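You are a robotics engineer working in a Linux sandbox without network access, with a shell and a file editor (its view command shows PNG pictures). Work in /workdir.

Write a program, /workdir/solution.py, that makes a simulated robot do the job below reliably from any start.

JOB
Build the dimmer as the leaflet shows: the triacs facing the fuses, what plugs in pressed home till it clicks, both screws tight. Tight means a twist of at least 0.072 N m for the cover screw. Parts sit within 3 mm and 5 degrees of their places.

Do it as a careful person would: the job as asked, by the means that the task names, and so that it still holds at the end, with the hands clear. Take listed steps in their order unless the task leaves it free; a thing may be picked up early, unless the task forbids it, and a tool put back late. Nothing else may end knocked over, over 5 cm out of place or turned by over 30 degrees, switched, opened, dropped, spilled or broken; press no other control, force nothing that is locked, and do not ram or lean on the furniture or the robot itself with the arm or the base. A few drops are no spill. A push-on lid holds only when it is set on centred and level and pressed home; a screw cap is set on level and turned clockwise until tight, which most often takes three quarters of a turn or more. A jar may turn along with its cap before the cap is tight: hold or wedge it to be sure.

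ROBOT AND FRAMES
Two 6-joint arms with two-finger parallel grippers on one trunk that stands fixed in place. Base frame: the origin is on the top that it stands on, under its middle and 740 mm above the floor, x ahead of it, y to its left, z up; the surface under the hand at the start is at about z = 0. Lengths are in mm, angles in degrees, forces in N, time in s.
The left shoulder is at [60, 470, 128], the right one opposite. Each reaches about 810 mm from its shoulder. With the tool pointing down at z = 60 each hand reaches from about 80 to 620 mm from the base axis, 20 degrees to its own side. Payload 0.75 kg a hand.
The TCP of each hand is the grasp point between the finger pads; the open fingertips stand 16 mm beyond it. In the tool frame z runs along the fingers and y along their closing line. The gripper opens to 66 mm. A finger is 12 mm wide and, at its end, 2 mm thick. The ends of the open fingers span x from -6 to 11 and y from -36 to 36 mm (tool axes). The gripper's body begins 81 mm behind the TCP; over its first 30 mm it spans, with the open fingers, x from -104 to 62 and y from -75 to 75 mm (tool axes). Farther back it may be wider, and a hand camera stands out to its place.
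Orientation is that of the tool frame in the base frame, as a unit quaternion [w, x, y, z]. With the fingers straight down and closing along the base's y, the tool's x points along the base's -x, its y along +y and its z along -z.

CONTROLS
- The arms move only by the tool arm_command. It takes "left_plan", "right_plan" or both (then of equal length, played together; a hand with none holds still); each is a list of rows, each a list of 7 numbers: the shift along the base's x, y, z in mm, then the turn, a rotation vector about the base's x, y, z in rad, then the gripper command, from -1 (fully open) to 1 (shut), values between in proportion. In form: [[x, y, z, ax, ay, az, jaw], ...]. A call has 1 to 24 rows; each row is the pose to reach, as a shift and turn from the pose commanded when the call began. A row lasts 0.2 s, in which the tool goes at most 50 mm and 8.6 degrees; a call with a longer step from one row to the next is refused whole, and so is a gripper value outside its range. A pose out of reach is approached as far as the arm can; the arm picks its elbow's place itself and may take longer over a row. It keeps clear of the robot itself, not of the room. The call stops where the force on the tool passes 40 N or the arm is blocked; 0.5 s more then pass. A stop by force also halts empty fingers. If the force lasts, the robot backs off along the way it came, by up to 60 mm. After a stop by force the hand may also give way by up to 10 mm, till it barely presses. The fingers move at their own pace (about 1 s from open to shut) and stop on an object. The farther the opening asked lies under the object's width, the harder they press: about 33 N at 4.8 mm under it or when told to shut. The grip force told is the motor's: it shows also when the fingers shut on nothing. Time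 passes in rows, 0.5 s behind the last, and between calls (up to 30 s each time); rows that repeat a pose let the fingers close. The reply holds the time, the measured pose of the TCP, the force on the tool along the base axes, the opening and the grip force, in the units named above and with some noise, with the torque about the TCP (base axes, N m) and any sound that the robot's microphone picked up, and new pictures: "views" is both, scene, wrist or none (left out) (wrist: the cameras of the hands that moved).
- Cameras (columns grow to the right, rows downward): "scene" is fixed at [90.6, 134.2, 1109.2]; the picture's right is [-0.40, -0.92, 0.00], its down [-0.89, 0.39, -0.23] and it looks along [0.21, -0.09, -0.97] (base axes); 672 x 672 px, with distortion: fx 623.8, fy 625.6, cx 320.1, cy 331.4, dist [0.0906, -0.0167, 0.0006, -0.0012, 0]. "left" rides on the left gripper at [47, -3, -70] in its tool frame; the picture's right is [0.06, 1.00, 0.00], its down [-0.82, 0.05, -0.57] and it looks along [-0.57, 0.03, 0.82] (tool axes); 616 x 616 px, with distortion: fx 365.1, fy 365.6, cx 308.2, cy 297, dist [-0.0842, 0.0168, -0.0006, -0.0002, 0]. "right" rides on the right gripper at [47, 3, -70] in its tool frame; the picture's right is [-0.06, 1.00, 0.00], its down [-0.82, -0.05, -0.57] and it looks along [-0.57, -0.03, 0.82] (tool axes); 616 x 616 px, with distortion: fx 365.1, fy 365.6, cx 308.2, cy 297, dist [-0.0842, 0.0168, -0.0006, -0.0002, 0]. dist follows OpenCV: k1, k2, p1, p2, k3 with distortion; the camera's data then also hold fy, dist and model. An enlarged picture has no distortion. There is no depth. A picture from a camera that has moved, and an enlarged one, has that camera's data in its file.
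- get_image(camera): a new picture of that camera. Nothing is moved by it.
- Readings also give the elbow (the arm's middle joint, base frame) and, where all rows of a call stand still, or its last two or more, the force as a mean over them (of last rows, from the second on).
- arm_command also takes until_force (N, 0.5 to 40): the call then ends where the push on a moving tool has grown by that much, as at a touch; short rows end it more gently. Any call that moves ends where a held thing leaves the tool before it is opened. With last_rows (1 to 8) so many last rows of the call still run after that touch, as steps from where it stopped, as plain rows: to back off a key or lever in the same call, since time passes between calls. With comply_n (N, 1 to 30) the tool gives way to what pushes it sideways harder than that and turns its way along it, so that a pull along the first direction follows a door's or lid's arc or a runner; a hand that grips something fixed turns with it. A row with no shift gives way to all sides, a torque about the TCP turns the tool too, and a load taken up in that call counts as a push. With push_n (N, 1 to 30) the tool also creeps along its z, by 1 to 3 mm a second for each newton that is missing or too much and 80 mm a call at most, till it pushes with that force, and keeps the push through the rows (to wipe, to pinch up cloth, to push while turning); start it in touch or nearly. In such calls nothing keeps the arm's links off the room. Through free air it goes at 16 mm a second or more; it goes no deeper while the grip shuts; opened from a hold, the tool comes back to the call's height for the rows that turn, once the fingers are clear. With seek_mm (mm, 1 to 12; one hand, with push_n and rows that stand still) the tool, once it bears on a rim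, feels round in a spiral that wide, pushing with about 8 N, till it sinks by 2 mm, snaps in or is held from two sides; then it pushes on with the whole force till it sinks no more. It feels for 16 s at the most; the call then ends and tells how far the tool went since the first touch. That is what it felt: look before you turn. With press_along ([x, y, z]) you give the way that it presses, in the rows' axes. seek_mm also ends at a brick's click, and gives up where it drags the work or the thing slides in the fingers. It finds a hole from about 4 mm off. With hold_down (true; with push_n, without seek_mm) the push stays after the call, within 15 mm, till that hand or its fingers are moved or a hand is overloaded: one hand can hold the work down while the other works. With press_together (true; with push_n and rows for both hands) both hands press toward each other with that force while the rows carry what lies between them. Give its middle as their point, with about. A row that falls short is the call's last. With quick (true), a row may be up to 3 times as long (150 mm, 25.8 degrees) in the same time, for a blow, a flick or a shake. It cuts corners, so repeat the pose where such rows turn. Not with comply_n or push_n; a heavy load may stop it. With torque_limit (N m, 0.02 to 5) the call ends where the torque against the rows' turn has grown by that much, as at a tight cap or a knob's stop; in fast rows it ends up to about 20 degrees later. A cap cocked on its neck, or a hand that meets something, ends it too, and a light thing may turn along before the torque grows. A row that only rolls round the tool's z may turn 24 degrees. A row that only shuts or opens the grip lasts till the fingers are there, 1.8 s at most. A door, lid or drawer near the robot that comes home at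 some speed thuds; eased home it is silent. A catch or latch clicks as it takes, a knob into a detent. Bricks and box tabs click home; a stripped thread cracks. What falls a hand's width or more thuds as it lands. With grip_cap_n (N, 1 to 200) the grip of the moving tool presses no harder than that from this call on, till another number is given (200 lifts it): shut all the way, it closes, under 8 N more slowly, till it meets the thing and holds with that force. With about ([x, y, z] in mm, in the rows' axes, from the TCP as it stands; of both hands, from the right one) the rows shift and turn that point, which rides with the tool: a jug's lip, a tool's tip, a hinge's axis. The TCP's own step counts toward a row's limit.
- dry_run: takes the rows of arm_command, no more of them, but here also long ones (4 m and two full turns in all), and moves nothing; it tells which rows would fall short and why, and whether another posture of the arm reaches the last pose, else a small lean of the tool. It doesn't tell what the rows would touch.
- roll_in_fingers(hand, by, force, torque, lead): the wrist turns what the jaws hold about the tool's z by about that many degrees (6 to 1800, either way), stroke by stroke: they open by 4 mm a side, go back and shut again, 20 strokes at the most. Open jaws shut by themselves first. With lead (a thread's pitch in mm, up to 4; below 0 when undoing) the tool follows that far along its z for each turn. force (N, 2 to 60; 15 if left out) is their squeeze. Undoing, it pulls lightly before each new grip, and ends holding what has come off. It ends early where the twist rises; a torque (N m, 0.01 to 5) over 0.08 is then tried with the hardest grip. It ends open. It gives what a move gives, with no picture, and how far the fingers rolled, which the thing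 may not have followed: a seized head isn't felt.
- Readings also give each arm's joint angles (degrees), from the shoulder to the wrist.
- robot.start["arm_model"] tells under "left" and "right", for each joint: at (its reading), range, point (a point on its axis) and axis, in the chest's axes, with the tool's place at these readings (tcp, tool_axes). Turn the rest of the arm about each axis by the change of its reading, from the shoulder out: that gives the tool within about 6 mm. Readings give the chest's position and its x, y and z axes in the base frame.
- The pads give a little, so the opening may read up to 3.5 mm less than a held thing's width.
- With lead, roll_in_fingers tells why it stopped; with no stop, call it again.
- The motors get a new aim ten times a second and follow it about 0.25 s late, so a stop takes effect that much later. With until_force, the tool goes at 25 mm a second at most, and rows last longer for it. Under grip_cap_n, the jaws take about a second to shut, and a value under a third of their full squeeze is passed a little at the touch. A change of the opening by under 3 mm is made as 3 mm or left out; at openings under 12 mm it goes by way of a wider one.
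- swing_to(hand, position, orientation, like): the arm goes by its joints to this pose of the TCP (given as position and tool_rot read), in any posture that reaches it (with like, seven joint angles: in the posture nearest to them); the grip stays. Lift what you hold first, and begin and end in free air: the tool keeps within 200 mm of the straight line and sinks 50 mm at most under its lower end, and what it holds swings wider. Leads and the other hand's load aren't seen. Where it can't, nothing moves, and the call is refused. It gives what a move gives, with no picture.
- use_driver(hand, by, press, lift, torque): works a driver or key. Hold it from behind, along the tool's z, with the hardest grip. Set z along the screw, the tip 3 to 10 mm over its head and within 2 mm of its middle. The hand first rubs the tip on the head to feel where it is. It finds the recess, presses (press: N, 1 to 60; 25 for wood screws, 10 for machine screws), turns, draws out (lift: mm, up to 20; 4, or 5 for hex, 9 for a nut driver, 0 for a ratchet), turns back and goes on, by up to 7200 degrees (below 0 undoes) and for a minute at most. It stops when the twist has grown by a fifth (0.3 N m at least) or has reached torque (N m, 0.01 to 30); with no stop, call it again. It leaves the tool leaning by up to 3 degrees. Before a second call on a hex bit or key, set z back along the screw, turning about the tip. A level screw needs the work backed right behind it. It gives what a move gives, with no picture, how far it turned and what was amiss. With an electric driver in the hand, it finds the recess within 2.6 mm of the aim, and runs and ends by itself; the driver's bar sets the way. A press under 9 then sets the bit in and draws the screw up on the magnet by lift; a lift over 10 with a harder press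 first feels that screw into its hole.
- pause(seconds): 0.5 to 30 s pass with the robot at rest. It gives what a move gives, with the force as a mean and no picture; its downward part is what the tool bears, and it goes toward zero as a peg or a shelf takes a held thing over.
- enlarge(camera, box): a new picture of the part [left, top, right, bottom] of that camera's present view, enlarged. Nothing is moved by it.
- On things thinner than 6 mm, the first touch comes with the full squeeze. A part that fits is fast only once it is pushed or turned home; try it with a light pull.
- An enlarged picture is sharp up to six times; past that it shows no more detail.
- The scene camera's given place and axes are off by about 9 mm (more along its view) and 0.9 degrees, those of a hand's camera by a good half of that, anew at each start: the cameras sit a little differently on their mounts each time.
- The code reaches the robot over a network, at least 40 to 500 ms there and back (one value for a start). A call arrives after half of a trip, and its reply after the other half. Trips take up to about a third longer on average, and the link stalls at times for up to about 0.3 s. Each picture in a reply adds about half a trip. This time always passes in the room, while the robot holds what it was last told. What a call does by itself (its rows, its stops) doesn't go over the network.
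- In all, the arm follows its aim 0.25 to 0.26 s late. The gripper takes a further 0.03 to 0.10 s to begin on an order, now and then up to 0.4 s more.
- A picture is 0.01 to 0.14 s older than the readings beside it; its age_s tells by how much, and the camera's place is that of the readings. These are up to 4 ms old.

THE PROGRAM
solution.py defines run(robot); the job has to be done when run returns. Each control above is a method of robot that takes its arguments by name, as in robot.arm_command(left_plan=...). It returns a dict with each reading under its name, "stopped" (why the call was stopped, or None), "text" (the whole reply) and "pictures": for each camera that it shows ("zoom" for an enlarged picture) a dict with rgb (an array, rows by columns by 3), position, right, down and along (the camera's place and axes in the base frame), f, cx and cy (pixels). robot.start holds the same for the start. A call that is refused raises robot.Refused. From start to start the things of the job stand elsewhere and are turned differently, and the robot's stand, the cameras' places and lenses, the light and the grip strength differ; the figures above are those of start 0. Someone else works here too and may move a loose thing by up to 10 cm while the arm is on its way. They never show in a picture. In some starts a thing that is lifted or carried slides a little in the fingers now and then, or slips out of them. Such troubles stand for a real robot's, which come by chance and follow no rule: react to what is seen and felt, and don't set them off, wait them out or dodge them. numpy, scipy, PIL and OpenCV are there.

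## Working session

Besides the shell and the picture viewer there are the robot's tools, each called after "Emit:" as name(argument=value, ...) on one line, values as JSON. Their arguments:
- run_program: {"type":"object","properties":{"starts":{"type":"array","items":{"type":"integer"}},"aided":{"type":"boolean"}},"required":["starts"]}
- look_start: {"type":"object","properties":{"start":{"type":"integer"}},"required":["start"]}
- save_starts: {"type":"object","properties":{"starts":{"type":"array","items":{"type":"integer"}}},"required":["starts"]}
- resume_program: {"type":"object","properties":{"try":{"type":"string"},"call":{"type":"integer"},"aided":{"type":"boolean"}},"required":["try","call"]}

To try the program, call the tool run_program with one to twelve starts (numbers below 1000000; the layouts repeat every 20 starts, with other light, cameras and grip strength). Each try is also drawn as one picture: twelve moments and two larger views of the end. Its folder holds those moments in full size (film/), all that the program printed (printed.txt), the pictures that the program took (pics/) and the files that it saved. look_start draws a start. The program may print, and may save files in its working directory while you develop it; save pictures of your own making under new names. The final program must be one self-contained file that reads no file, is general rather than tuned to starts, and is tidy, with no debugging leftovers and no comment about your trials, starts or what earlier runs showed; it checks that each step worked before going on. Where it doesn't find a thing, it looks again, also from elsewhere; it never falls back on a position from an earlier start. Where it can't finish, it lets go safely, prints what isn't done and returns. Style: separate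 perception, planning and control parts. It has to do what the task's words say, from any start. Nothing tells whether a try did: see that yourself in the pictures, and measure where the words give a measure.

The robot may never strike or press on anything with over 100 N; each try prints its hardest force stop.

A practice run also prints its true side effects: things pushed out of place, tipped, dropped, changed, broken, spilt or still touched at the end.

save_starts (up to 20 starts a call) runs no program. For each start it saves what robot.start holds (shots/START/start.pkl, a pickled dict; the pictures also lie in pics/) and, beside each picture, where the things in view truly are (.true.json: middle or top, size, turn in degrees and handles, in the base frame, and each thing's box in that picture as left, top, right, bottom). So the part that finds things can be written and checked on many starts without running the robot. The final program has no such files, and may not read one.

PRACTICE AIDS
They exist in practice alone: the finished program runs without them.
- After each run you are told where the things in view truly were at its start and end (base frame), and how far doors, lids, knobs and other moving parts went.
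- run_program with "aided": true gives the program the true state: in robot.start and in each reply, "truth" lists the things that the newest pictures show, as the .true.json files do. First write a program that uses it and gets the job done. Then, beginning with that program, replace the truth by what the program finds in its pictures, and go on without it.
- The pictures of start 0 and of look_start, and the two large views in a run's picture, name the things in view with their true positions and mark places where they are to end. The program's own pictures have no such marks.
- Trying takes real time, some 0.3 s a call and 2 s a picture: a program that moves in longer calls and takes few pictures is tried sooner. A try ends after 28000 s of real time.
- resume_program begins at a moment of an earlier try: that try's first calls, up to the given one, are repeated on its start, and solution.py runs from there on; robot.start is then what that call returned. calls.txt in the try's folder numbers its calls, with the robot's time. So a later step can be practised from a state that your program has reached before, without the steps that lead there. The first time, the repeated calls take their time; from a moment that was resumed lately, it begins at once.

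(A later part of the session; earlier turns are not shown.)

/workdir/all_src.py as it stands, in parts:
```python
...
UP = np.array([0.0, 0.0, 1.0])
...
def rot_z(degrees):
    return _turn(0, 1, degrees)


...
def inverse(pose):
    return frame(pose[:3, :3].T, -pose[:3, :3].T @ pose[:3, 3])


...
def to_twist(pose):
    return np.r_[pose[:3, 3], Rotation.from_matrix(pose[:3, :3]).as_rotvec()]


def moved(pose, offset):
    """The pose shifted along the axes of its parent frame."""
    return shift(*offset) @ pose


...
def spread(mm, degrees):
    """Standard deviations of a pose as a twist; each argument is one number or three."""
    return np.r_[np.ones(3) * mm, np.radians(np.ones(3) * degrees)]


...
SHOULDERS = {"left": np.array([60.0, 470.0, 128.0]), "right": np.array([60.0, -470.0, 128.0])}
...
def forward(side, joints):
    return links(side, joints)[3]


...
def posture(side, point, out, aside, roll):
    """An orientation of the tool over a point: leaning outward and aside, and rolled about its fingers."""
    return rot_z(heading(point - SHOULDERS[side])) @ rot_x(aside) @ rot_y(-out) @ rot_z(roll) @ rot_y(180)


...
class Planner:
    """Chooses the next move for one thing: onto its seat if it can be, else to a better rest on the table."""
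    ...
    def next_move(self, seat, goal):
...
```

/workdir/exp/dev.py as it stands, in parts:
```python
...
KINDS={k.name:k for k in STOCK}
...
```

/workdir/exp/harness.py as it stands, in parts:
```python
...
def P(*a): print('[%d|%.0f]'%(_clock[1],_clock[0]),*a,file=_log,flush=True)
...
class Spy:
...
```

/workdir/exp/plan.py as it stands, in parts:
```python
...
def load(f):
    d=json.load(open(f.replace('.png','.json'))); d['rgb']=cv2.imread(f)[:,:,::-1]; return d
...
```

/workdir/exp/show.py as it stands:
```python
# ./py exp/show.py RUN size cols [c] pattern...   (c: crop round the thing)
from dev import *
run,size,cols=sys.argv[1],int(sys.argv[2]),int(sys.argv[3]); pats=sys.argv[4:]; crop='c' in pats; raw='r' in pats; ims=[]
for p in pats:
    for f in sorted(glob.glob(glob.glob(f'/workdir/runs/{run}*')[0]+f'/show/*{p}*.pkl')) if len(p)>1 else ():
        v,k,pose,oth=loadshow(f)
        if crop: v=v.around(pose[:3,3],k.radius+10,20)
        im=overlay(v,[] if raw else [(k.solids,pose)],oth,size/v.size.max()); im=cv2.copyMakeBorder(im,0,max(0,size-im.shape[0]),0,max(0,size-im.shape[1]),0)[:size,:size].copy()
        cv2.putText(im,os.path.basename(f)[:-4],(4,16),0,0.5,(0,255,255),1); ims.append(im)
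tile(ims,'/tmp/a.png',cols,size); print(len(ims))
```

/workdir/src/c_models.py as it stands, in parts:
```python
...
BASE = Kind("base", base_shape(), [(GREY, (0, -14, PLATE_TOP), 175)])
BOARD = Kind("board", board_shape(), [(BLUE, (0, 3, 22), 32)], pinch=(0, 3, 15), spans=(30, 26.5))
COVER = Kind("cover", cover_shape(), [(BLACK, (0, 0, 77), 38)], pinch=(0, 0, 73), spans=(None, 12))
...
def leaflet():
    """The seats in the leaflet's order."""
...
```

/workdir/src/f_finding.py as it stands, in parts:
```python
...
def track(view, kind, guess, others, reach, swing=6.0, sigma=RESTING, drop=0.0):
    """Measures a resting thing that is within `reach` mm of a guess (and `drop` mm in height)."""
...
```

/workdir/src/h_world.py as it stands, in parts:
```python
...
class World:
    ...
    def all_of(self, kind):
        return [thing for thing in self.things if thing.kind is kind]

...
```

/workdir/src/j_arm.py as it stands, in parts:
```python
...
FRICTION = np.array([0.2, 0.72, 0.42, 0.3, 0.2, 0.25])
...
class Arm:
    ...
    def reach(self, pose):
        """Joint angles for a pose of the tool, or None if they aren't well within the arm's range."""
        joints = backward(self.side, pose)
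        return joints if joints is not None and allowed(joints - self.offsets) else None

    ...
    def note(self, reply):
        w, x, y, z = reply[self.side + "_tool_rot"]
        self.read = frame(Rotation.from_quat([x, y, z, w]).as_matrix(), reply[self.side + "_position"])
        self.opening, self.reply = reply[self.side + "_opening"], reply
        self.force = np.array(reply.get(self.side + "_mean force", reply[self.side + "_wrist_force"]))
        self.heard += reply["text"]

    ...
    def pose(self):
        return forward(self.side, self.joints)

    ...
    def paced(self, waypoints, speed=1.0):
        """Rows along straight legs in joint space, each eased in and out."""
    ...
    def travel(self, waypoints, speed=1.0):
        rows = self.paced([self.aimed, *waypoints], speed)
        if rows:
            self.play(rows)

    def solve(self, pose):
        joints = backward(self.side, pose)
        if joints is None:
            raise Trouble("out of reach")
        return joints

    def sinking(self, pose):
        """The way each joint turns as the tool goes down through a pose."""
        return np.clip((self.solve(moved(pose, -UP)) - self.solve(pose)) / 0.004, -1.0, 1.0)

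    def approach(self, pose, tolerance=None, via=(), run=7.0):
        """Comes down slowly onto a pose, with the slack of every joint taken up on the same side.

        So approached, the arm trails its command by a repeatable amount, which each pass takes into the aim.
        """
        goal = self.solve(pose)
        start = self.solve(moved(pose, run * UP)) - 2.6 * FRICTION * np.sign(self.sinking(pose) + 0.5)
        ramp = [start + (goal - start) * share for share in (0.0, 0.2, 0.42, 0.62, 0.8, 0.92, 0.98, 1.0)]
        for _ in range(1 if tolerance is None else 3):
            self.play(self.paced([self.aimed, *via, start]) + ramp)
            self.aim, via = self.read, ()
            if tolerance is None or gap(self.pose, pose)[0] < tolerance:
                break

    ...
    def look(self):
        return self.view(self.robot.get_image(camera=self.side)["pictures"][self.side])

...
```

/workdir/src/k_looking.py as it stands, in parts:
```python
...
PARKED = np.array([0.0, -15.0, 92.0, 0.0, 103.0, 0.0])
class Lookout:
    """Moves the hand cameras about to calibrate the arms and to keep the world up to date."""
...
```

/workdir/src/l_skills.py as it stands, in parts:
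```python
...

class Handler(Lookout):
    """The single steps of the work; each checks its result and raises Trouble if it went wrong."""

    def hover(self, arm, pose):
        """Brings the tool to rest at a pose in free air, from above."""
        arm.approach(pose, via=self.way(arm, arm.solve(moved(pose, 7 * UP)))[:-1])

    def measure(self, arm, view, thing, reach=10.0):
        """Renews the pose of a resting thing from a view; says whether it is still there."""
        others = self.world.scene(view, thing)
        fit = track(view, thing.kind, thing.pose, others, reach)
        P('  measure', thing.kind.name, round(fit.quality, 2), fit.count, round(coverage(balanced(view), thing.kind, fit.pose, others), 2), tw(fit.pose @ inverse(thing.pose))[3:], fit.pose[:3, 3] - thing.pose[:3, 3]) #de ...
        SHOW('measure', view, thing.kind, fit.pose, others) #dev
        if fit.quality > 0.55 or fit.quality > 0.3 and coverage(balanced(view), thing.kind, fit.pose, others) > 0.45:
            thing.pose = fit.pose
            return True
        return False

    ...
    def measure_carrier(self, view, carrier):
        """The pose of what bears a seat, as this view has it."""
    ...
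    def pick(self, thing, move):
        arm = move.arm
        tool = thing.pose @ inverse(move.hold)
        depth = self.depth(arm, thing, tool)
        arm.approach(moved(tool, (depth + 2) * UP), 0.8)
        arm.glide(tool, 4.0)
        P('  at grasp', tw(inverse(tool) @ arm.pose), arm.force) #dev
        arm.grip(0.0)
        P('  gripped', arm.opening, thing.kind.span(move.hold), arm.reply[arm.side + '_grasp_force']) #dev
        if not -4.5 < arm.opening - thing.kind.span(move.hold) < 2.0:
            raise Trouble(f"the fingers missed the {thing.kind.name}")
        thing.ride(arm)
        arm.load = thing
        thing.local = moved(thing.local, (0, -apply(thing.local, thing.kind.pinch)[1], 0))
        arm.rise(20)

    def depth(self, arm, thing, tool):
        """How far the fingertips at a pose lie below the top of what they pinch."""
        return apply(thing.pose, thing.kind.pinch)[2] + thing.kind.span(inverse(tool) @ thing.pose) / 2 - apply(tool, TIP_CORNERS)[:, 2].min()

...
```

Emit:
run_program(starts=[0])

```text
start 0: the program ran to its end; ended at 166 s after 81 calls; force stops 0; side effects: dim board is still touched; picture: runs/020_start0/film.png
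truly, at the start (base frame, mm): dimmer board middle [445.0, -14.0, 31.0], turned 86.0 degrees; ring choke middle [222.0, 264.0, 7.0], turned -60.0 degrees; ring choke middle [210.0, 330.0, 7.0], turned -109.0 degrees; dimmer cover middle [462.0, 466.0, 41.0], turned -88.0 degrees; cartridge fuse middle [310.0, 454.0, 11.0], turned -84.0 degrees; triac module middle [217.0, 506.0, 9.0], turned -43.0 degrees; yellow capacitor middle [203.0, 120.0, 6.0], turned 137.0 degrees; terminal block middle [150.0, 230.0, 7.0], turned 82.0 degrees; black knob middle [282.0, -33.0, 9.0], turned 52.0 degrees; cover screw middle [398.0, 347.0, 3.0], turned 127.0 degrees; cartridge fuse middle [354.0, 459.0, 11.0], turned -84.0 degrees; triac module middle [329.0, 383.0, 9.0], turned -122.0 degrees; yellow capacitor middle [495.0, 327.0, 6.0], turned -44.0 degrees; terminal block middle [126.0, 61.0, 7.0], turned -120.0 degrees; black knob middle [299.0, 58.0, 9.0], turned -83.0 degrees; cover screw middle [484.0, 275.0, 3.0], turned 21.0 degrees
truly, at the end (base frame, mm): dimmer board middle [371.0, 214.0, 118.0], turned -90.0 degrees; ring choke middle [222.0, 264.0, 7.0], turned -60.0 degrees; ring choke middle [210.0, 330.0, 7.0], turned -109.0 degrees; dimmer cover middle [462.0, 466.0, 41.0], turned -88.0 degrees; yellow capacitor middle [203.0, 120.0, 6.0], turned 137.0 degrees; terminal block middle [150.0, 230.0, 7.0], turned 82.0 degrees; black knob middle [282.0, -33.0, 9.0], turned 52.0 degrees; cartridge fuse middle [354.0, 459.0, 11.0], turned -84.0 degrees; triac module middle [329.0, 383.0, 9.0], turned -122.0 degrees; yellow capacitor middle [495.0, 327.0, 6.0], turned -44.0 degrees; terminal block middle [126.0, 61.0, 7.0], turned -120.0 degrees; black knob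 middle [299.0, 58.0, 9.0], turned -83.0 degrees; orange relay middle [132.0, 328.0, 10.0], turned -59.0 degrees; dimmer chassis middle [356.0, 215.0, 29.0], turned -90.0 degrees; screw rack middle [497.0, 215.0, 6.0], turned -90.0 degrees; cross screwdriver middle [547.0, 203.0, 15.0], turned -90.0 degrees
```

```bash
cd /workdir && grep -v cand runs/020_start0/log.txt | cut -c1-220; ./py exp/show.py 020 500 3 measure held carrier
```

```text
[70|125] CHECKPOINT 70
[70|125] SEAT 0 board
[70|125] MOVE board [433.41 -18.57  -0.  ] cost 8 lean 10 10 True
[72|140]   measure board 0.46 412 0.49 [-0.07  0.01 -0.14] [ 0.78 -1.67 -0.07]
[76|152]   at grasp [-0.74 -1.34 -0.27  0.02 -0.01 -0.3 ] [ 10.5 -16.8  -0.5]
[77|153]   gripped 29.5 30 32.6
[81|166]   held board 0.71 641 [ 0.59 -0.07  1.14 -0.05 -0.01 -0.27]
[81|166]   carrier base 0.0 0 [0. 0. 0. 0. 0. 0.]
[81|166] Traceback (most recent call last):
  File "solution.py", line 1804, in run
    P('SEAT',i,seat.kind.name); B.complete(seat); save_state(B)
                                ~~~~~~~~~~^^^^^^
  File "solution.py", line 1749, in complete
    self.insert(move, seat, carrier)
    ~~~~~~~~~~~^^^^^^^^^^^^^^^^^^^^^
  File "solution.py", line 1681, in insert
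    target = (self.measure_carrier(view, carrier) if thing.kind is not COVER else carrier.pose) @ place
              ~~~~~~~~~~~~~~~~~~~~^^^^^^^^^^^^^^^
  File "solution.py", line 1633, in measure_carrier
    raise Trouble(f"the {carrier.kind.name} is not where it was")
<run_path>.Trouble: the base is not where it was

3
```

View /tmp/a.png

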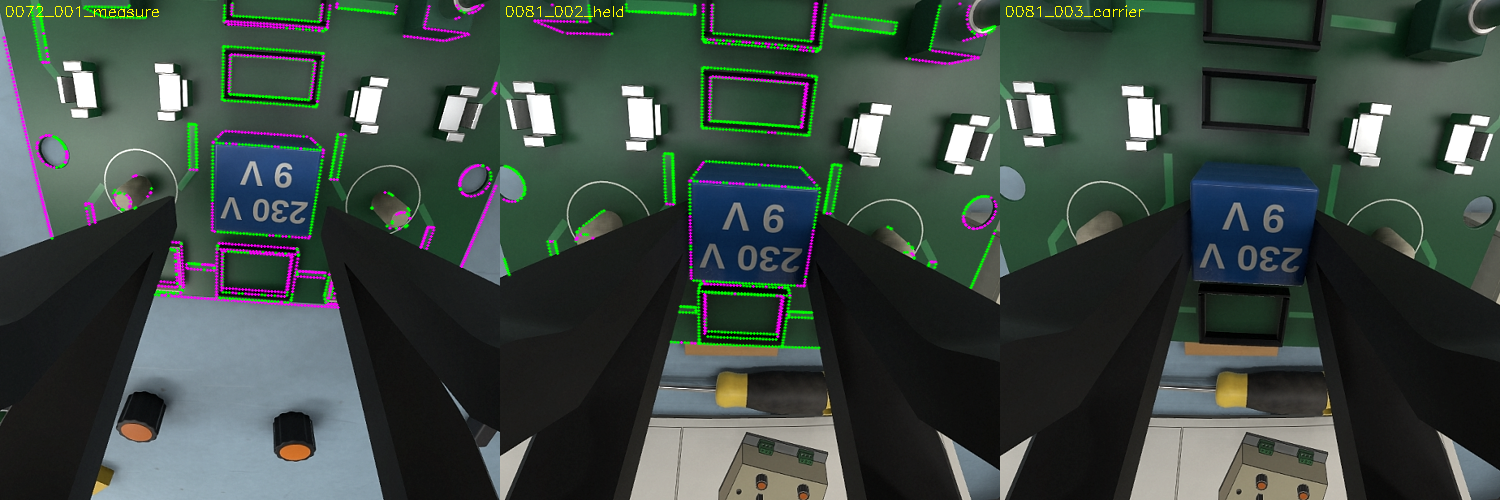

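```bash
cd /workdir && python3 - <<'EOF'
def sub(f,a,b,n=1):
    s=open(f).read(); assert a in s,(f,a); open(f,'w').write(s.replace(a,b) if n==0 else s.replace(a,b,n))
j='src/j_arm.py'
sub(j,'''            self.aim, via = self.read, ()
''','''            self.aim, via = self.read, ()
            P('    app', self.pose[:3, 3] - pose[:3, 3], self.joints - goal) #dev
''')
l='src/l_skills.py'
sub(l,'fit = track(view, thing.kind, thing.pose, others, reach)','fit = track(view, thing.kind, thing.pose, others, reach, sigma=NEARBY)')
sub(l,'''class Handler(''','''NEARBY = spread((6, 6, 0.8), (0.3, 0.3, 10))


class Handler(''')
sub(l,'if thing.kind is not COVER else','if thing.kind.radius < 50 else',0)
m='src/m_job.py'
sub(m,'''                tool = thing.pose @ inverse(move.hold)
''','''                tool = thing.pose @ inverse(move.hold)
                if move.final and thing.kind.radius > 50:
                    place = inverse(carrier.pose) @ move.target
                    self.hover(arm, moved(move.target @ inverse(move.hold), (seat.entry + 6) * UP))
                    carrier.pose = self.measure_carrier(arm.look(), carrier)
                    move = move._replace(target=carrier.pose @ place)
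''')
EOF
cat > res <<'EOF'
#!/bin/bash
# ./res RUNDIR CALL SEATS  -> cfg + build
cd /workdir; echo "{\"ck\":\"$1/ck_$2.pkl\",\"seats\":[$3]}" > cfg.json; [ "$1" = - ] && echo "{\"seats\":[$3]}" > cfg.json; ./build exp/harness.py exp/${4:-go}.py
EOF
chmod +x res; ./res 020_start0 70 0,1,2,3,4; sed -n '68,72p' runs/020_start0/calls.txt | cut -c1-150
```

```text
68 123.6 s arm_command
69 124.6 s arm_command
70 124.9 s get_image
71 140.4 s arm_command
72 140.8 s get_image
```

Emit:
resume_program(try="020_start0", call=70)

```text
start 0: the program ran to its end; ended at 228 s after 42 calls; force stops 0; side effects: none; picture: runs/021_start0/film.png
truly, at the start (base frame, mm): dimmer board middle [445.0, -14.0, 31.0], turned 86.0 degrees; ring choke middle [222.0, 264.0, 7.0], turned -60.0 degrees; ring choke middle [210.0, 330.0, 7.0], turned -109.0 degrees; dimmer cover middle [462.0, 466.0, 41.0], turned -88.0 degrees; cartridge fuse middle [310.0, 454.0, 11.0], turned -84.0 degrees; triac module middle [217.0, 506.0, 9.0], turned -43.0 degrees; yellow capacitor middle [203.0, 120.0, 6.0], turned 137.0 degrees; terminal block middle [150.0, 230.0, 7.0], turned 82.0 degrees; black knob middle [282.0, -33.0, 9.0], turned 52.0 degrees; cover screw middle [398.0, 347.0, 3.0], turned 127.0 degrees; cartridge fuse middle [354.0, 459.0, 11.0], turned -84.0 degrees; triac module middle [329.0, 383.0, 9.0], turned -122.0 degrees; yellow capacitor middle [495.0, 327.0, 6.0], turned -44.0 degrees; terminal block middle [126.0, 61.0, 7.0], turned -120.0 degrees; black knob middle [299.0, 58.0, 9.0], turned -83.0 degrees; cover screw middle [484.0, 275.0, 3.0], turned 21.0 degrees
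truly, at the end (base frame, mm): dimmer board middle [371.0, 215.0, 47.0], turned -90.0 degrees; ring choke middle [222.0, 264.0, 7.0], turned -60.0 degrees; ring choke middle [210.0, 330.0, 7.0], turned -109.0 degrees; dimmer cover middle [462.0, 466.0, 41.0], turned -88.0 degrees; yellow capacitor middle [203.0, 120.0, 6.0], turned 137.0 degrees; terminal block middle [150.0, 230.0, 7.0], turned 82.0 degrees; black knob middle [282.0, -33.0, 9.0], turned 52.0 degrees; cover screw middle [398.0, 347.0, 3.0], turned 127.0 degrees; cartridge fuse middle [354.0, 459.0, 11.0], turned -84.0 degrees; triac module middle [329.0, 383.0, 9.0], turned -122.0 degrees; yellow capacitor middle [495.0, 327.0, 6.0], turned -44.0 degrees; terminal block middle [126.0, 61.0, 7.0], turned -120.0 degrees; black knob middle [299.0, 58.0, 9.0], turned -83.0 degrees; cover screw middle [484.0, 275.0, 3.0], turned 21.0 degrees; orange relay middle [132.0, 328.0, 10.0], turned -59.0 degrees; dimmer chassis middle [356.0, 215.0, 29.0], turned -90.0 degrees
```

```bash
cd /workdir && grep -v cand runs/021_start0/log.txt | cut -c1-220; ./py exp/show.py 021 500 3 measure held seated
```

```text
[70|0] SEAT 0 board
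[70|0] MOVE board [433.41 -18.57  -0.  ] cost 8 lean 10 10 True
[73|136]     app [-1.11  0.35  2.71] [-0.33 -0.65  0.36  0.57 -0.17 -0.54]
[74|136]   carrier base 0.76 179 [ 0.21  0.2   0.43 -0.47 -0.06  0.03]
[76|146]     app [ -3.11   2.22 -25.66] [-0.04  4.53 -4.23 -0.25  2.84  0.7 ]
[77|146]   measure board 0.77 692 0.49 [ 0.02 -0.14  0.18] [ 0.59 -1.2  -1.2 ]
[78|149]     app [ 0.12 -0.98  0.12] [-0.1   0.49 -0.97  0.19  0.45 -0.11]
[79|152]     app [-0.5   0.39 -0.1 ] [ 0.05  0.1  -0.22 -0.22  0.33  0.24]
[80|154]   at grasp [ 2.41 -1.09 -2.52  0.13  0.41 -0.21] [  9.2 -13.8  -0.3]
[81|156]   gripped 29.5 30 33.0
[84|168]     app [ 2.47 -4.54 31.86] [-0.67  1.56 -8.36  0.89 10.51 -1.58]
[85|168]   held board 0.76 680 [ 0.81 -0.04 -0.12 -0.04 -0.22  0.01]
[85|168]   miss [ 3.79  5.98 42.51]
[86|171]     app [-0.16  1.26  0.72] [ 0.14 -0.2   0.16 -0.02  0.06  0.19]
[87|174]     app [ 1.13 -0.4  -0.73] [-0.04  0.18 -0.16  0.18 -0.14 -0.16]
[88|177]     app [-0.96 -1.08 -0.39] [-0.22  0.06 -0.01  0.03  0.01 -0.18]
[89|177]   held board 0.74 665 [-0.01 -0.07 -0.05 -0.22  0.03 -0.04]
[89|177]   miss [0.97 1.47 1.04]
[90|180]     app [0.48 1.21 0.28] [ 0.24 -0.   -0.03 -0.12  0.17  0.06]
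[91|183]     app [-1.72  1.15 -2.69] [-0.02  0.16  0.36  0.02 -0.    0.13]
[92|186]     app [ 1.26 -0.92  1.76] [-0.02 -0.31  0.04  0.04 -0.46 -0.  ]
[93|186]   held board 0.72 651 [-0.01  0.01 -0.    0.01  0.02 -0.01]
[93|186]   miss [1.69 1.15 2.81]
[94|190]     app [-0.23 -0.81  0.37] [-0.16  0.24 -0.43  0.12  0.5  -0.33]
[95|192]     app [ 0.38 -0.03  0.31] [ 0.02 -0.16  0.15  0.02 -0.29  0.03]
[96|195]     app [0.9  0.1  0.02] [ 0.3   0.24 -0.32 -0.43  0.31  0.43]
[97|195]   held board 0.73 655 [ 0.01 -0.02 -0.01 -0.04 -0.02  0.01]
[97|195]   miss [1.03 0.33 0.91]
[98|199]     app [-0.93 -0.12  0.42] [-0.21 -0.26  0.27  0.23 -0.21 -0.36]
[99|202]     app [-0.53 -0.44  0.15] [-0.11 -0.06  0.06  0.03 -0.05  0.02]
[100|204]     app [0.28 0.9  0.31] [ 0.2   0.07 -0.13 -0.15  0.31  0.03]
[101|204]   held board 0.74 668 [-0.01  0.04  0.    0.1  -0.   -0.01]
[101|204]   miss [0.39 1.21 0.38]
[102|208]     app [-0.02  1.1  -1.07] [ 0.07 -0.13  0.4   0.11 -0.4  -0.05]
[103|211]     app [ 0.57 -0.39  0.75] [-0.03  0.05 -0.25  0.07  0.16  0.18]
[104|214]     app [-0.72 -0.41  0.2 ] [ 0.02  0.04 -0.06 -0.26  0.2  -0.13]
[105|216]   lowered 34.3 [ 0.51 -0.3  34.38] [0.2 0.3 0.5]
[106|218]   lowered 22.6 [ 0.24  0.02 22.16] [ 0.9 -0.5  1. ]
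[107|220]   lowered 11.0 [ 0.78 -0.36 10.43] [-0.3 -0.5  1.7]
[108|222]   lowered -0.7 [ 0.91 -0.43  0.42] [-0.8 -0.5  5.2]
[109|222]   held board 0.72 644 [ 0.    0.04  0.01  0.13 -0.2  -0.01]
[112|227]   seated 0.79 [0.13 0.56 0.05 0.22 0.28 0.01]
[112|227] CHECKPOINT 112
[112|227] SEAT 1 fuse
[112|227] Traceback (most recent call last):
  File "solution.py", line 1813, in run
    P('SEAT',i,seat.kind.name); B.complete(seat); save_state(B)
                                ~~~~~~~~~~^^^^^^
  File "solution.py", line 1739, in complete
    move = Planner(self.world, (self.left,), thing).next_move(seat, carrier.pose @ seat.pose)
  File "solution.py", line 1318, in next_move
    raise Trouble(f"no way to take the {self.kind.name}")
<run_path>.Trouble: no way to take the fuse

8
```

View /tmp/a.png

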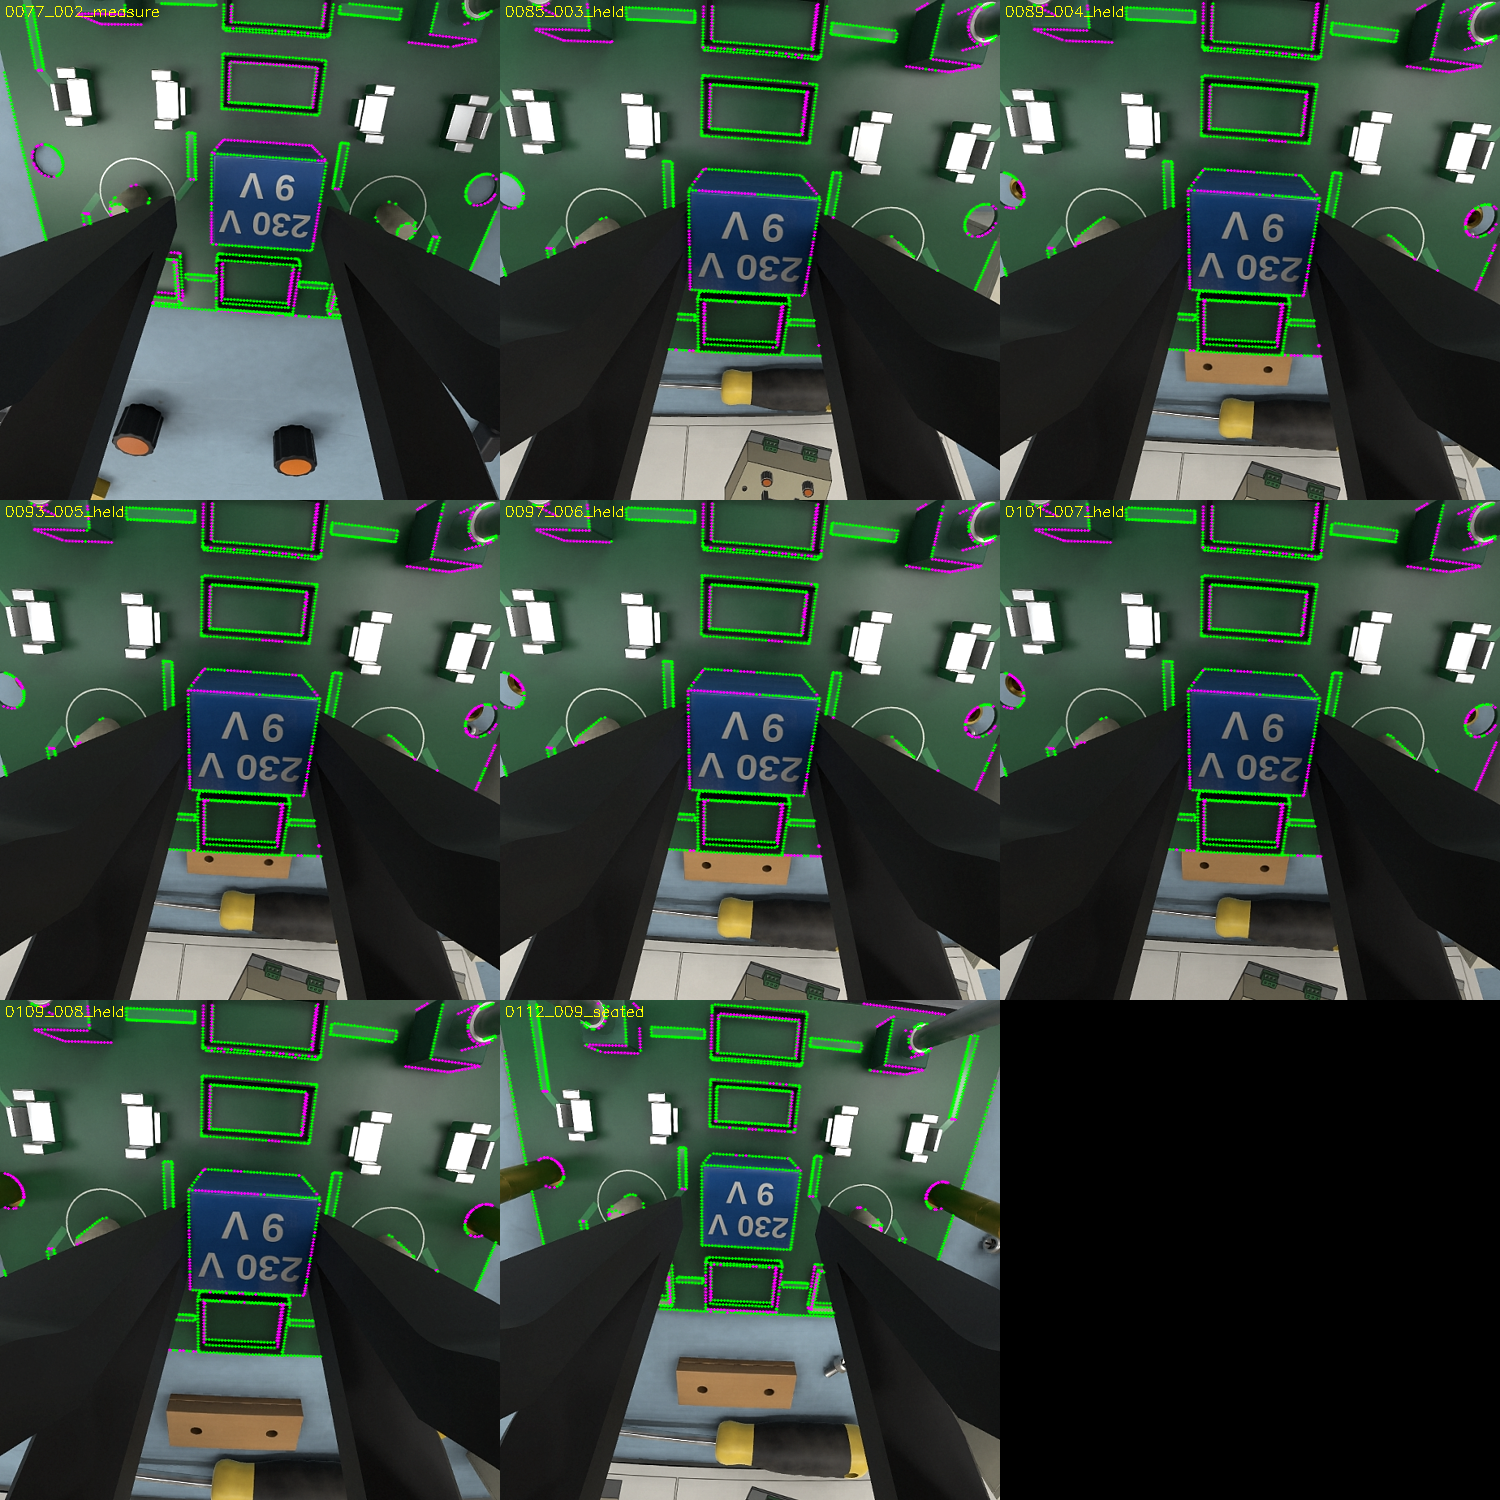

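```bash
cd /workdir && cat > exp/e14.py <<'EOF'
def run(robot):
    L=Lookout(Spy(robot)); a=L.left; D=[]; rng=np.random.default_rng(1); first=a.aim
    def rec(tag): D.append((tag,a.aimed,a.joints,a.aim))
    def app(pose,k=2.6,shares=(0.0,0.2,0.42,0.62,0.8,0.92,0.98,1.0),run=7):
        goal=a.solve(pose); s=np.sign(a.sinking(pose)+0.5)
        start=a.solve(moved(pose,run*UP))-k*FRICTION*s
        rows=a.paced([a.aimed,start])+[start+(goal-start)*x for x in shares]
        raw(rows); return s
    def raw(rows):
        poses=[forward('left',j) for j in rows]
        for part in np.array_split(np.array(poses),math.ceil(len(poses)/24)):
            plan=[[*map(float,p[:3,3]-a.aim[:3,3]),*map(float,to_twist(p@inverse(a.aim))[3:]),a.jaw] for p in part]
            a.note(a.robot.arm_command(left_plan=plan)); a.aim=part[-1]
    try:
        rec('start'); L.right.travel([PARKED])
        for r,h,out,aside,roll in [(400,-40,0,0,0),(250,-40,0,0,90),(170,-30,0,0,-90),(330,-50,45,0,0),(470,-50,0,0,60),(540,-60,20,0,0),(600,-60,30,0,90),(660,-70,45,0,-90),(400,-50,0,40,90),(400,-50,0,-40,0),(400,-50,-25,0,150),(500,-70,50,25,0),(300,-40,25,-30,-150),(570,-80,35,0,150),(400,-40,0,0,0)]:
            p=SHOULDERS['left']*(1,1,0)+rot_z(h)[:3,0]*r+(0,0,140); pose=moved(posture('left',p,out,aside,roll),p)
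            if a.reach(pose) is None or a.reach(moved(pose,15*UP)) is None: P('skip',r,out); continue
            s=app(pose,4); rec(('post',s))
        for name,kw in dict(a={},b=dict(k=4),c=dict(k=4,shares=(0,0,.15,.3,.45,.6,.72,.82,.9,.95,.98,1)),d=dict(k=4,shares=(0,0,.3,.6,.85,1,1,1))).items():
            for i in range(6):
                app(moved(pose,rng.normal(0,0.8,3)),**kw); rec(name)
        s=app(pose,4); rec('c0'); q=a.aimed
        for d in [.1]*5+[0,0]+[.25]*3+[-.25]*7+[0]:
            q=q+d*s; raw([q,q]); rec('creep')
    except Exception: P(traceback.format_exc())
    pickle.dump(D,open('D.pkl','wb'))
EOF
./res - 0 0 e14
```

```text
(no output)
```

Emit:
run_program(starts=[0,1,2])

```text
start 0: the program ran to its end; ended at 193 s after 66 calls; force stops 0; side effects: none; picture: runs/022_start0/film.png
truly, at the start (base frame, mm): dimmer board middle [445.0, -14.0, 31.0], turned 86.0 degrees; ring choke middle [222.0, 264.0, 7.0], turned -60.0 degrees; ring choke middle [210.0, 330.0, 7.0], turned -109.0 degrees; dimmer cover middle [462.0, 466.0, 41.0], turned -88.0 degrees; cartridge fuse middle [310.0, 454.0, 11.0], turned -84.0 degrees; triac module middle [217.0, 506.0, 9.0], turned -43.0 degrees; yellow capacitor middle [203.0, 120.0, 6.0], turned 137.0 degrees; terminal block middle [150.0, 230.0, 7.0], turned 82.0 degrees; black knob middle [282.0, -33.0, 9.0], turned 52.0 degrees; cover screw middle [398.0, 347.0, 3.0], turned 127.0 degrees; cartridge fuse middle [354.0, 459.0, 11.0], turned -84.0 degrees; triac module middle [329.0, 383.0, 9.0], turned -122.0 degrees; yellow capacitor middle [495.0, 327.0, 6.0], turned -44.0 degrees; terminal block middle [126.0, 61.0, 7.0], turned -120.0 degrees; black knob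 middle [299.0, 58.0, 9.0], turned -83.0 degrees; cover screw middle [484.0, 275.0, 3.0], turned 21.0 degrees
truly, at the end (base frame, mm): dimmer board middle [445.0, -14.0, 31.0], turned 86.0 degrees; ring choke middle [222.0, 264.0, 7.0], turned -60.0 degrees; ring choke middle [210.0, 330.0, 7.0], turned -109.0 degrees; dimmer cover middle [462.0, 466.0, 41.0], turned -88.0 degrees; cartridge fuse middle [310.0, 454.0, 11.0], turned -84.0 degrees; yellow capacitor middle [203.0, 120.0, 6.0], turned 137.0 degrees; terminal block middle [150.0, 230.0, 7.0], turned 82.0 degrees; black knob middle [282.0, -33.0, 9.0], turned 52.0 degrees; cover screw middle [398.0, 347.0, 3.0], turned 127.0 degrees; cartridge fuse middle [354.0, 459.0, 11.0], turned -84.0 degrees; triac module middle [329.0, 383.0, 9.0], turned -122.0 degrees; yellow capacitor middle [495.0, 327.0, 6.0], turned -44.0 degrees; terminal block middle [126.0, 61.0, 7.0], turned -120.0 degrees; black knob middle [299.0, 58.0, 9.0], turned -83.0 degrees; cover screw middle [484.0, 275.0, 3.0], turned 21.0 degrees; orange relay middle [132.0, 328.0, 10.0], turned -59.0 degrees

start 1: the program ran to its end; ended at 185 s after 66 calls; force stops 0; side effects: none; picture: runs/022_start1/film.png
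truly, at the start (base frame, mm): dimmer board middle [496.0, -35.0, 31.0], turned -100.0 degrees; ring choke middle [362.0, 445.0, 7.0], turned 19.0 degrees; ring choke middle [199.0, 325.0, 7.0], turned -94.0 degrees; dimmer cover middle [471.0, 459.0, 41.0], turned -93.0 degrees; cartridge fuse middle [194.0, 506.0, 11.0], turned -90.0 degrees; triac module middle [195.0, 418.0, 9.0], turned -17.0 degrees; yellow capacitor middle [293.0, -78.0, 6.0], turned -26.0 degrees; terminal block middle [273.0, 24.0, 7.0], turned 66.0 degrees; black knob middle [192.0, 196.0, 9.0], turned -23.0 degrees; cover screw middle [383.0, 75.0, 3.0], turned 28.0 degrees; cartridge fuse middle [238.0, 506.0, 11.0], turned -90.0 degrees; triac module middle [192.0, 266.0, 9.0], turned -40.0 degrees; yellow capacitor middle [68.0, -76.0, 6.0], turned 10.0 degrees; terminal block middle [226.0, 100.0, 7.0], turned -112.0 degrees; black knob middle [373.0, -8.0, 9.0], turned -11.0 degrees; cover screw middle [467.0, 306.0, 3.0], turned 156.0 degrees
truly, at the end (base frame, mm): dimmer board middle [496.0, -35.0, 31.0], turned -100.0 degrees; ring choke middle [362.0, 445.0, 7.0], turned 19.0 degrees; ring choke middle [199.0, 325.0, 7.0], turned -94.0 degrees; dimmer cover middle [471.0, 459.0, 41.0], turned -93.0 degrees; cartridge fuse middle [194.0, 506.0, 11.0], turned -90.0 degrees; triac module middle [195.0, 418.0, 9.0], turned -17.0 degrees; yellow capacitor middle [293.0, -78.0, 6.0], turned -26.0 degrees; terminal block middle [273.0, 24.0, 7.0], turned 66.0 degrees; black knob middle [192.0, 196.0, 9.0], turned -23.0 degrees; cover screw middle [383.0, 75.0, 3.0], turned 28.0 degrees; cartridge fuse middle [238.0, 506.0, 11.0], turned -90.0 degrees; triac module middle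 [192.0, 266.0, 9.0], turned -40.0 degrees; yellow capacitor middle [68.0, -76.0, 6.0], turned 10.0 degrees; terminal block middle [226.0, 100.0, 7.0], turned -112.0 degrees; black knob middle [373.0, -8.0, 9.0], turned -11.0 degrees; cover screw middle [467.0, 306.0, 3.0], turned 156.0 degrees

start 2: the program ran to its end; ended at 187 s after 66 calls; force stops 0; side effects: none; picture: runs/022_start2/film.png
truly, at the start (base frame, mm): dimmer board middle [476.0, -68.0, 31.0], turned -104.0 degrees; ring choke middle [373.0, 377.0, 7.0], turned -168.0 degrees; ring choke middle [389.0, 462.0, 7.0], turned 20.0 degrees; dimmer cover middle [495.0, 397.0, 41.0], turned -90.0 degrees; cartridge fuse middle [190.0, 463.0, 11.0], turned -125.0 degrees; triac module middle [157.0, 138.0, 9.0], turned 73.0 degrees; yellow capacitor middle [176.0, 43.0, 6.0], turned -86.0 degrees; terminal block middle [226.0, 154.0, 7.0], turned -49.0 degrees; black knob middle [338.0, -20.0, 9.0], turned 170.0 degrees; cover screw middle [301.0, -10.0, 3.0], turned 30.0 degrees; cartridge fuse middle [226.0, 438.0, 11.0], turned -125.0 degrees; triac module middle [240.0, 26.0, 9.0], turned -113.0 degrees; yellow capacitor middle [196.0, 221.0, 6.0], turned 4.0 degrees; terminal block middle [224.0, 94.0, 7.0], turned 31.0 degrees; black knob middle [151.0, -96.0, 9.0], turned 164.0 degrees; cover screw middle [369.0, 303.0, 3.0], turned -147.0 degrees
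truly, at the end (base frame, mm): dimmer board middle [476.0, -68.0, 31.0], turned -104.0 degrees; ring choke middle [373.0, 377.0, 7.0], turned -168.0 degrees; ring choke middle [389.0, 462.0, 7.0], turned 20.0 degrees; dimmer cover middle [495.0, 397.0, 41.0], turned -90.0 degrees; cartridge fuse middle [190.0, 463.0, 11.0], turned -125.0 degrees; triac module middle [157.0, 138.0, 9.0], turned 73.0 degrees; yellow capacitor middle [176.0, 43.0, 6.0], turned -86.0 degrees; terminal block middle [226.0, 154.0, 7.0], turned -49.0 degrees; black knob middle [338.0, -20.0, 9.0], turned 170.0 degrees; cover screw middle [301.0, -10.0, 3.0], turned 30.0 degrees; cartridge fuse middle [226.0, 438.0, 11.0], turned -125.0 degrees; triac module middle [240.0, 26.0, 9.0], turned -113.0 degrees; yellow capacitor middle [196.0, 221.0, 6.0], turned 4.0 degrees; terminal block middle [224.0, 94.0, 7.0], turned 31.0 degrees; black knob middle [151.0, -96.0, 9.0], turned 164.0 degrees; cover screw middle [369.0, 303.0, 3.0], turned -147.0 degrees
```

```bash
cd /workdir && cat > exp/t_sag.py <<'EOF'
from dev import *
for n in (0,1,2):
    D=pickle.load(open(f'runs/022_start{n}/D.pkl','rb')); print('==',n)
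    if n==0:
      for t,c,r,aim in D:
        if t[0]=='post': print(c.round(0),(r-c),t[1].astype(int),forward('left',r)[:3,3]-aim[:3,3])
    for name in 'abcd':
        e=np.array([r-c for t,c,r,aim in D if t==name]); x=np.array([forward('left',r)[:3,3]-aim[:3,3] for t,c,r,aim in D if t==name]); print(name,e.mean(0),e.std(0),x.std(0))
    if n<2:
      C=[(c,r) for t,c,r,aim in D if t in('c0','creep')]
      for (c,r),(c0,r0) in zip(C[1:],C): print((c-c0)[0].round(2),r-r0)
EOF
./py exp/t_sag.py
```

```text
== 0
[-40.  10.  95.  -0.  76.   0.] [ 0.   -0.54  0.22 -0.36 -0.06 -0.18] [ 1  1  1  1 -1  1] [-1.52 -0.28  2.6 ]
[-40. -18. 126.   0.  72. -90.] [-0.77 -0.38 -0.4   1.02  0.73 -1.39] [ 1  1  1  1 -1  1] [-0.41  0.4   3.7 ]
[-30. -35. 138.  -0.  77.  90.] [ 1.11 -0.47 -0.58 -1.15  1.19  0.94] [ 1  1  1  1 -1  1] [-1.62  0.2   4.4 ]
[-50. -25. 144.  -0.  16.  -0.] [ 0.29 -0.8   0.19 -2.25  0.01  2.37] [ 1  1  1  1 -1  1] [-1.12  0.49  3.3 ]
[-50.  23.  75.   0.  82. -60.] [-0.38 -0.57  0.47  0.35 -0.42 -0.64] [ 1  1  1  1 -1  1] [-1.91 -0.76  2.2 ]
[-60.  24.  76.  -0.  60.   0.] [-0.13 -0.51  0.79 -0.26 -0.7  -0.29] [ 1  1  1  1 -1  1] [-2.3  -0.05  0.6 ]
[-60.  30.  68.   0.  52. -90.] [-0.63 -0.12  0.11  1.65  0.26 -1.79] [ 1  1  1  1 -1  1] [-2.4   0.02  0.1 ]
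[-70.  36.  65.   0.  34.  90.] [ 0.16  0.43 -0.59 -1.83  1.3   1.85] [ 1  1  1  1 -1  1] [-2.13  0.4  -3.6 ]
[ -68.   16.   95.   38.   85. -117.] [-0.61 -0.06 -0.12  0.29  0.8  -0.01] [ 1  1  1  1 -1 -1] [-3.12 -0.58  2.3 ]
[-32.  16.  95. -38.  85.  27.] [-0.07 -0.73  0.38  0.09 -0.27 -0.48] [ 1  1  1 -1 -1  1] [-1.12  0.52  2.8 ]
[ -50.   27.   72.    0.  106. -150.] [-0.45  0.39 -0.94  0.46  1.36 -0.23] [ 1  1  1  1 -1  1] [-1.52 -0.68  2.8 ]
[-79.   8. 115.  75.  24. -59.] [ 0.12 -0.39  0.51  1.68 -0.62 -1.63] [ 1  1  1  1 -1 -1] [-0.41  0.45  1.7 ]
[ -80.   22.   84.    0.   39. -150.] [-0.47  0.3  -1.01  1.22  1.79 -1.65] [ 1  1  1  1 -1  1] [-1.98  0.44  0.6 ]
[-40.  10.  95.  -0.  76.   0.] [-0.02 -0.57  0.19 -0.17 -0.17  0.  ] [ 1  1  1  1 -1  1] [-0.82 -0.28  3.  ]
a [-0.01 -0.53  0.22 -0.34 -0.13 -0.06] [0.08 0.13 0.13 0.09 0.11 0.11] [0.45 0.41 0.48]
b [ 0.07 -0.62  0.37 -0.45 -0.29  0.16] [0.04 0.1  0.2  0.05 0.21 0.11] [0.16 0.48 1.16]
c [ 0.07 -0.58  0.26 -0.4  -0.24  0.03] [0.06 0.07 0.11 0.08 0.07 0.15] [0.45 0.37 0.5 ]
d [ 0.07 -0.56  0.2  -0.34 -0.12  0.08] [0.07 0.12 0.22 0.12 0.26 0.12] [0.53 0.36 0.75]
0.1 [ 0.14 -0.    0.2   0.04 -0.31  0.03]
0.1 [0.01 0.3  0.18 0.44 0.04 0.01]
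0.1 [ 0.19 -0.01  0.07 -0.07 -0.21  0.1 ]
0.1 [ 0.07  0.03  0.35  0.07 -0.24  0.16]
0.1 [ 0.07  0.09 -0.02 -0.04  0.04  0.08]
0.0 [ 0.    0.01  0.03  0.   -0.04 -0.  ]
0.0 [ 0.01 -0.    0.04  0.   -0.04  0.01]
0.25 [ 0.16  0.34 -0.03  0.52 -0.01  0.17]
0.25 [ 0.38  0.11  0.4   0.04 -0.26  0.36]
0.25 [ 0.05  0.23  0.34  0.53 -0.28  0.26]
-0.25 [ 0.04  0.01  0.01 -0.19  0.16 -0.01]
-0.25 [-0.16  0.04 -0.19 -0.15  0.23 -0.01]
-0.25 [-0.17  0.06 -0.53 -0.53  0.53 -0.39]
-0.25 [-0.48 -0.   -0.16  0.03  0.05 -0.38]
-0.25 [-0.05 -0.01 -0.11 -0.42  0.22 -0.05]
-0.25 [-0.22 -0.15 -0.27 -0.19  0.23 -0.07]
-0.25 [-0.24  0.02 -0.34 -0.31  0.45 -0.63]
0.0 [-0.02 -0.07 -0.01  0.04 -0.03 -0.03]
== 1
a [ 0.17 -0.25 -0.13 -0.59  0.21  0.23] [0.04 0.04 0.08 0.14 0.11 0.12] [0.29 0.42 0.33]
b [ 0.19 -0.36  0.01 -0.63  0.07  0.1 ] [0.12 0.07 0.14 0.07 0.14 0.14] [0.51 0.54 0.48]
c [ 0.19 -0.39  0.01 -0.56  0.08  0.24] [0.08 0.03 0.1  0.08 0.15 0.17] [0.39 0.3  0.31]
d [ 0.11 -0.42  0.06 -0.62  0.05  0.19] [0.12 0.08 0.2  0.1  0.2  0.13] [0.47 0.63 0.54]
0.1 [ 0.01  0.    0.06 -0.   -0.06  0.01]
0.1 [ 0.17  0.12  0.11 -0.   -0.23  0.17]
0.1 [ 0.08  0.31  0.09  0.41 -0.13 -0.02]
0.1 [ 0.08  0.    0.28 -0.04 -0.17  0.09]
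0.1 [ 0.11  0.01  0.25  0.07 -0.11  0.09]
0.0 [ 0.   -0.02  0.06  0.   -0.05  0.  ]
0.0 [ 0.01 -0.    0.04  0.   -0.04  0.01]
0.25 [ 0.18  0.06  0.12  0.42 -0.28 -0.04]
0.25 [ 0.48  0.36  0.02 -0.15  0.05  0.99]
0.25 [ 0.08  0.27  0.32  0.49 -0.2   0.1 ]
-0.25 [ 0.02  0.08 -0.07 -0.04  0.1   0.03]
-0.25 [-0.26 -0.06  0.03 -0.46  0.25 -0.39]
-0.25 [-0.13 -0.09  0.   -0.    0.09  0.02]
-0.25 [-0.28  0.11 -0.29 -0.43  0.28 -0.57]
-0.25 [-0.36 -0.02 -0.51  0.03  0.42 -0.22]
-0.25 [-0.17 -0.23 -0.04 -0.56  0.07 -0.17]
-0.25 [-0.37 -0.11 -0.17 -0.01  0.27 -0.12]
0.0 [-0.02 -0.07 -0.01  0.04 -0.03 -0.03]
== 2
a [ 0.03 -0.3   0.24 -0.46 -0.16  0.23] [0.08 0.2  0.17 0.07 0.19 0.13] [0.39 0.36 0.65]
b [-0.   -0.5   0.27 -0.45 -0.03  0.27] [0.1  0.12 0.21 0.09 0.24 0.19] [0.53 0.38 0.79]
c [ 0.01 -0.46  0.4  -0.38 -0.15  0.16] [0.12 0.14 0.19 0.08 0.15 0.21] [0.55 0.83 0.68]
d [-0.01 -0.44  0.3  -0.41 -0.01  0.13] [0.1  0.15 0.19 0.07 0.16 0.17] [0.61 0.51 0.84]
```

```bash
cd /workdir && cat >> exp/dev.py <<'EOF'
def loadck(f,robot=None):
    class U(pickle.Unpickler):
        def persistent_load(s,p): return KINDS[p[1]] if p[0]=='kind' else robot if p[0]=='robot' else globals()[p[1]]
    B=U(open(glob.glob('/workdir/runs/'+f)[0],'rb')).load(); new=leaflet()
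    for a,b in zip(new,B.seats): a.thing=b.thing
    B.seats=new; return B
EOF
cat > /tmp/t.py <<'EOF'
from dev import *
B=loadck('020_start0/ck_70.pkl'); a=B.left; print(a.offsets)
def play(rows,**k):
    print('play',len(rows))
    for r in rows[:-8]: print(r-a.offsets,forward('left',r-a.offsets)[:3,3])
    a.aim=a.read=forward(a.side,rows[-1]-a.offsets)
seat=B.seats[0]; carrier=B.world.all_of(BASE)[0]; thing=B.world.all_of(BOARD)[0]
move=Planner(B.world,(a,),thing).next_move(seat,carrier.pose@seat.pose)
tool=thing.pose@inverse(move.hold)
a.aim=a.read=forward('left',a.solve(moved(move.target@inverse(move.hold),49*UP))-a.offsets)
a.play=play
B.hover(a,moved(tool,(B.depth(a,thing,tool)+18)*UP))
EOF
./py /tmp/t.py; sed -n '73,86p' runs/021_start0/calls.txt | tr '\n' ';'
```

```text
[ 0.05  0.13 -0.17 -1.84  2.06 -1.32]
play 36
[-37.48  19.13  91.41  -3.99  75.3  -30.17] [381.44 206.58  88.44]
[-38.23  20.8   88.58  -3.43  75.88 -23.59] [388.27 196.64  89.26]
[-38.98  22.46  85.74  -2.88  76.47 -17.01] [394.71 186.64  89.93]
[-39.72  24.13  82.91  -2.32  77.05 -10.43] [400.76 176.6   90.46]
[-40.47  25.8   80.08  -1.77  77.63  -3.85] [406.41 166.52  90.85]
[-41.22  27.47  77.25  -1.22  78.22   2.73] [411.67 156.44  91.1 ]
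[-41.96  29.13  74.42  -0.66  78.8    9.31] [416.52 146.35  91.22]
[-42.71  30.8   71.59  -0.11  79.38  15.89] [420.96 136.28  91.21]
[-43.46  32.47  68.76   0.45  79.97  22.47] [424.99 126.25  91.08]
[-44.21  34.13  65.93   1.    80.55  29.05] [428.62 116.27  90.82]
[-44.95  35.8   63.1    1.55  81.13  35.63] [431.83 106.35  90.43]
[-45.7   37.47  60.27   2.11  81.72  42.21] [434.63  96.52  89.93]
[-46.45  39.14  57.44   2.66  82.3   48.79] [437.03  86.79  89.32]
[-47.19  40.8   54.61   3.22  82.88  55.37] [439.01  77.17  88.59]
[-47.94  42.47  51.78   3.77  83.47  61.95] [440.58  67.68  87.75]
[-48.69  44.14  48.95   4.32  84.05  68.53] [441.76  58.34  86.81]
[-49.43  45.8   46.11   4.88  84.64  75.11] [442.52  49.16  85.77]
[-50.18  47.47  43.28   5.43  85.22  81.69] [442.9   40.17  84.63]
[-50.93  49.14  40.45   5.99  85.8   88.27] [442.87  31.36  83.4 ]
[-51.68  50.81  37.62   6.54  86.39  94.85] [442.46  22.76  82.08]
[-52.42  52.47  34.79   7.1   86.97 101.43] [441.67  14.39  80.67]
[-53.17  54.14  31.96   7.65  87.55 108.01] [440.49   6.26  79.17]
[-53.92  55.81  29.13   8.2   88.14 114.59] [438.95  -1.62  77.6 ]
[-54.66  57.47  26.3    8.76  88.72 121.17] [437.05  -9.24  75.96]
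[-55.41  59.14  23.47   9.31  89.3  127.75] [434.79 -16.57  74.24]
[-55.78  59.97  22.05   9.59  89.6  131.04] [433.52 -20.13  73.35]
[-56.04  60.91  21.51   9.2   89.86 131.36] [429.99 -22.28  66.05]
[-56.3   61.85  20.96   8.81  90.12 131.69] [426.39 -24.33  58.76]
73 136.3 s arm_command;74 136.6 s get_image;75 141.4 s arm_command;76 145.8 s arm_command;77 146.2 s get_image;78 149.3 s arm_command;79 152.1 s arm_command;80 154.3 s arm_command;81 155.9 s arm_command;82 158.2 s arm_command;83 163.2 s arm_command;84 167.9 s arm_command;85 168.2 s get_image;86 171.4 s arm_command;
```

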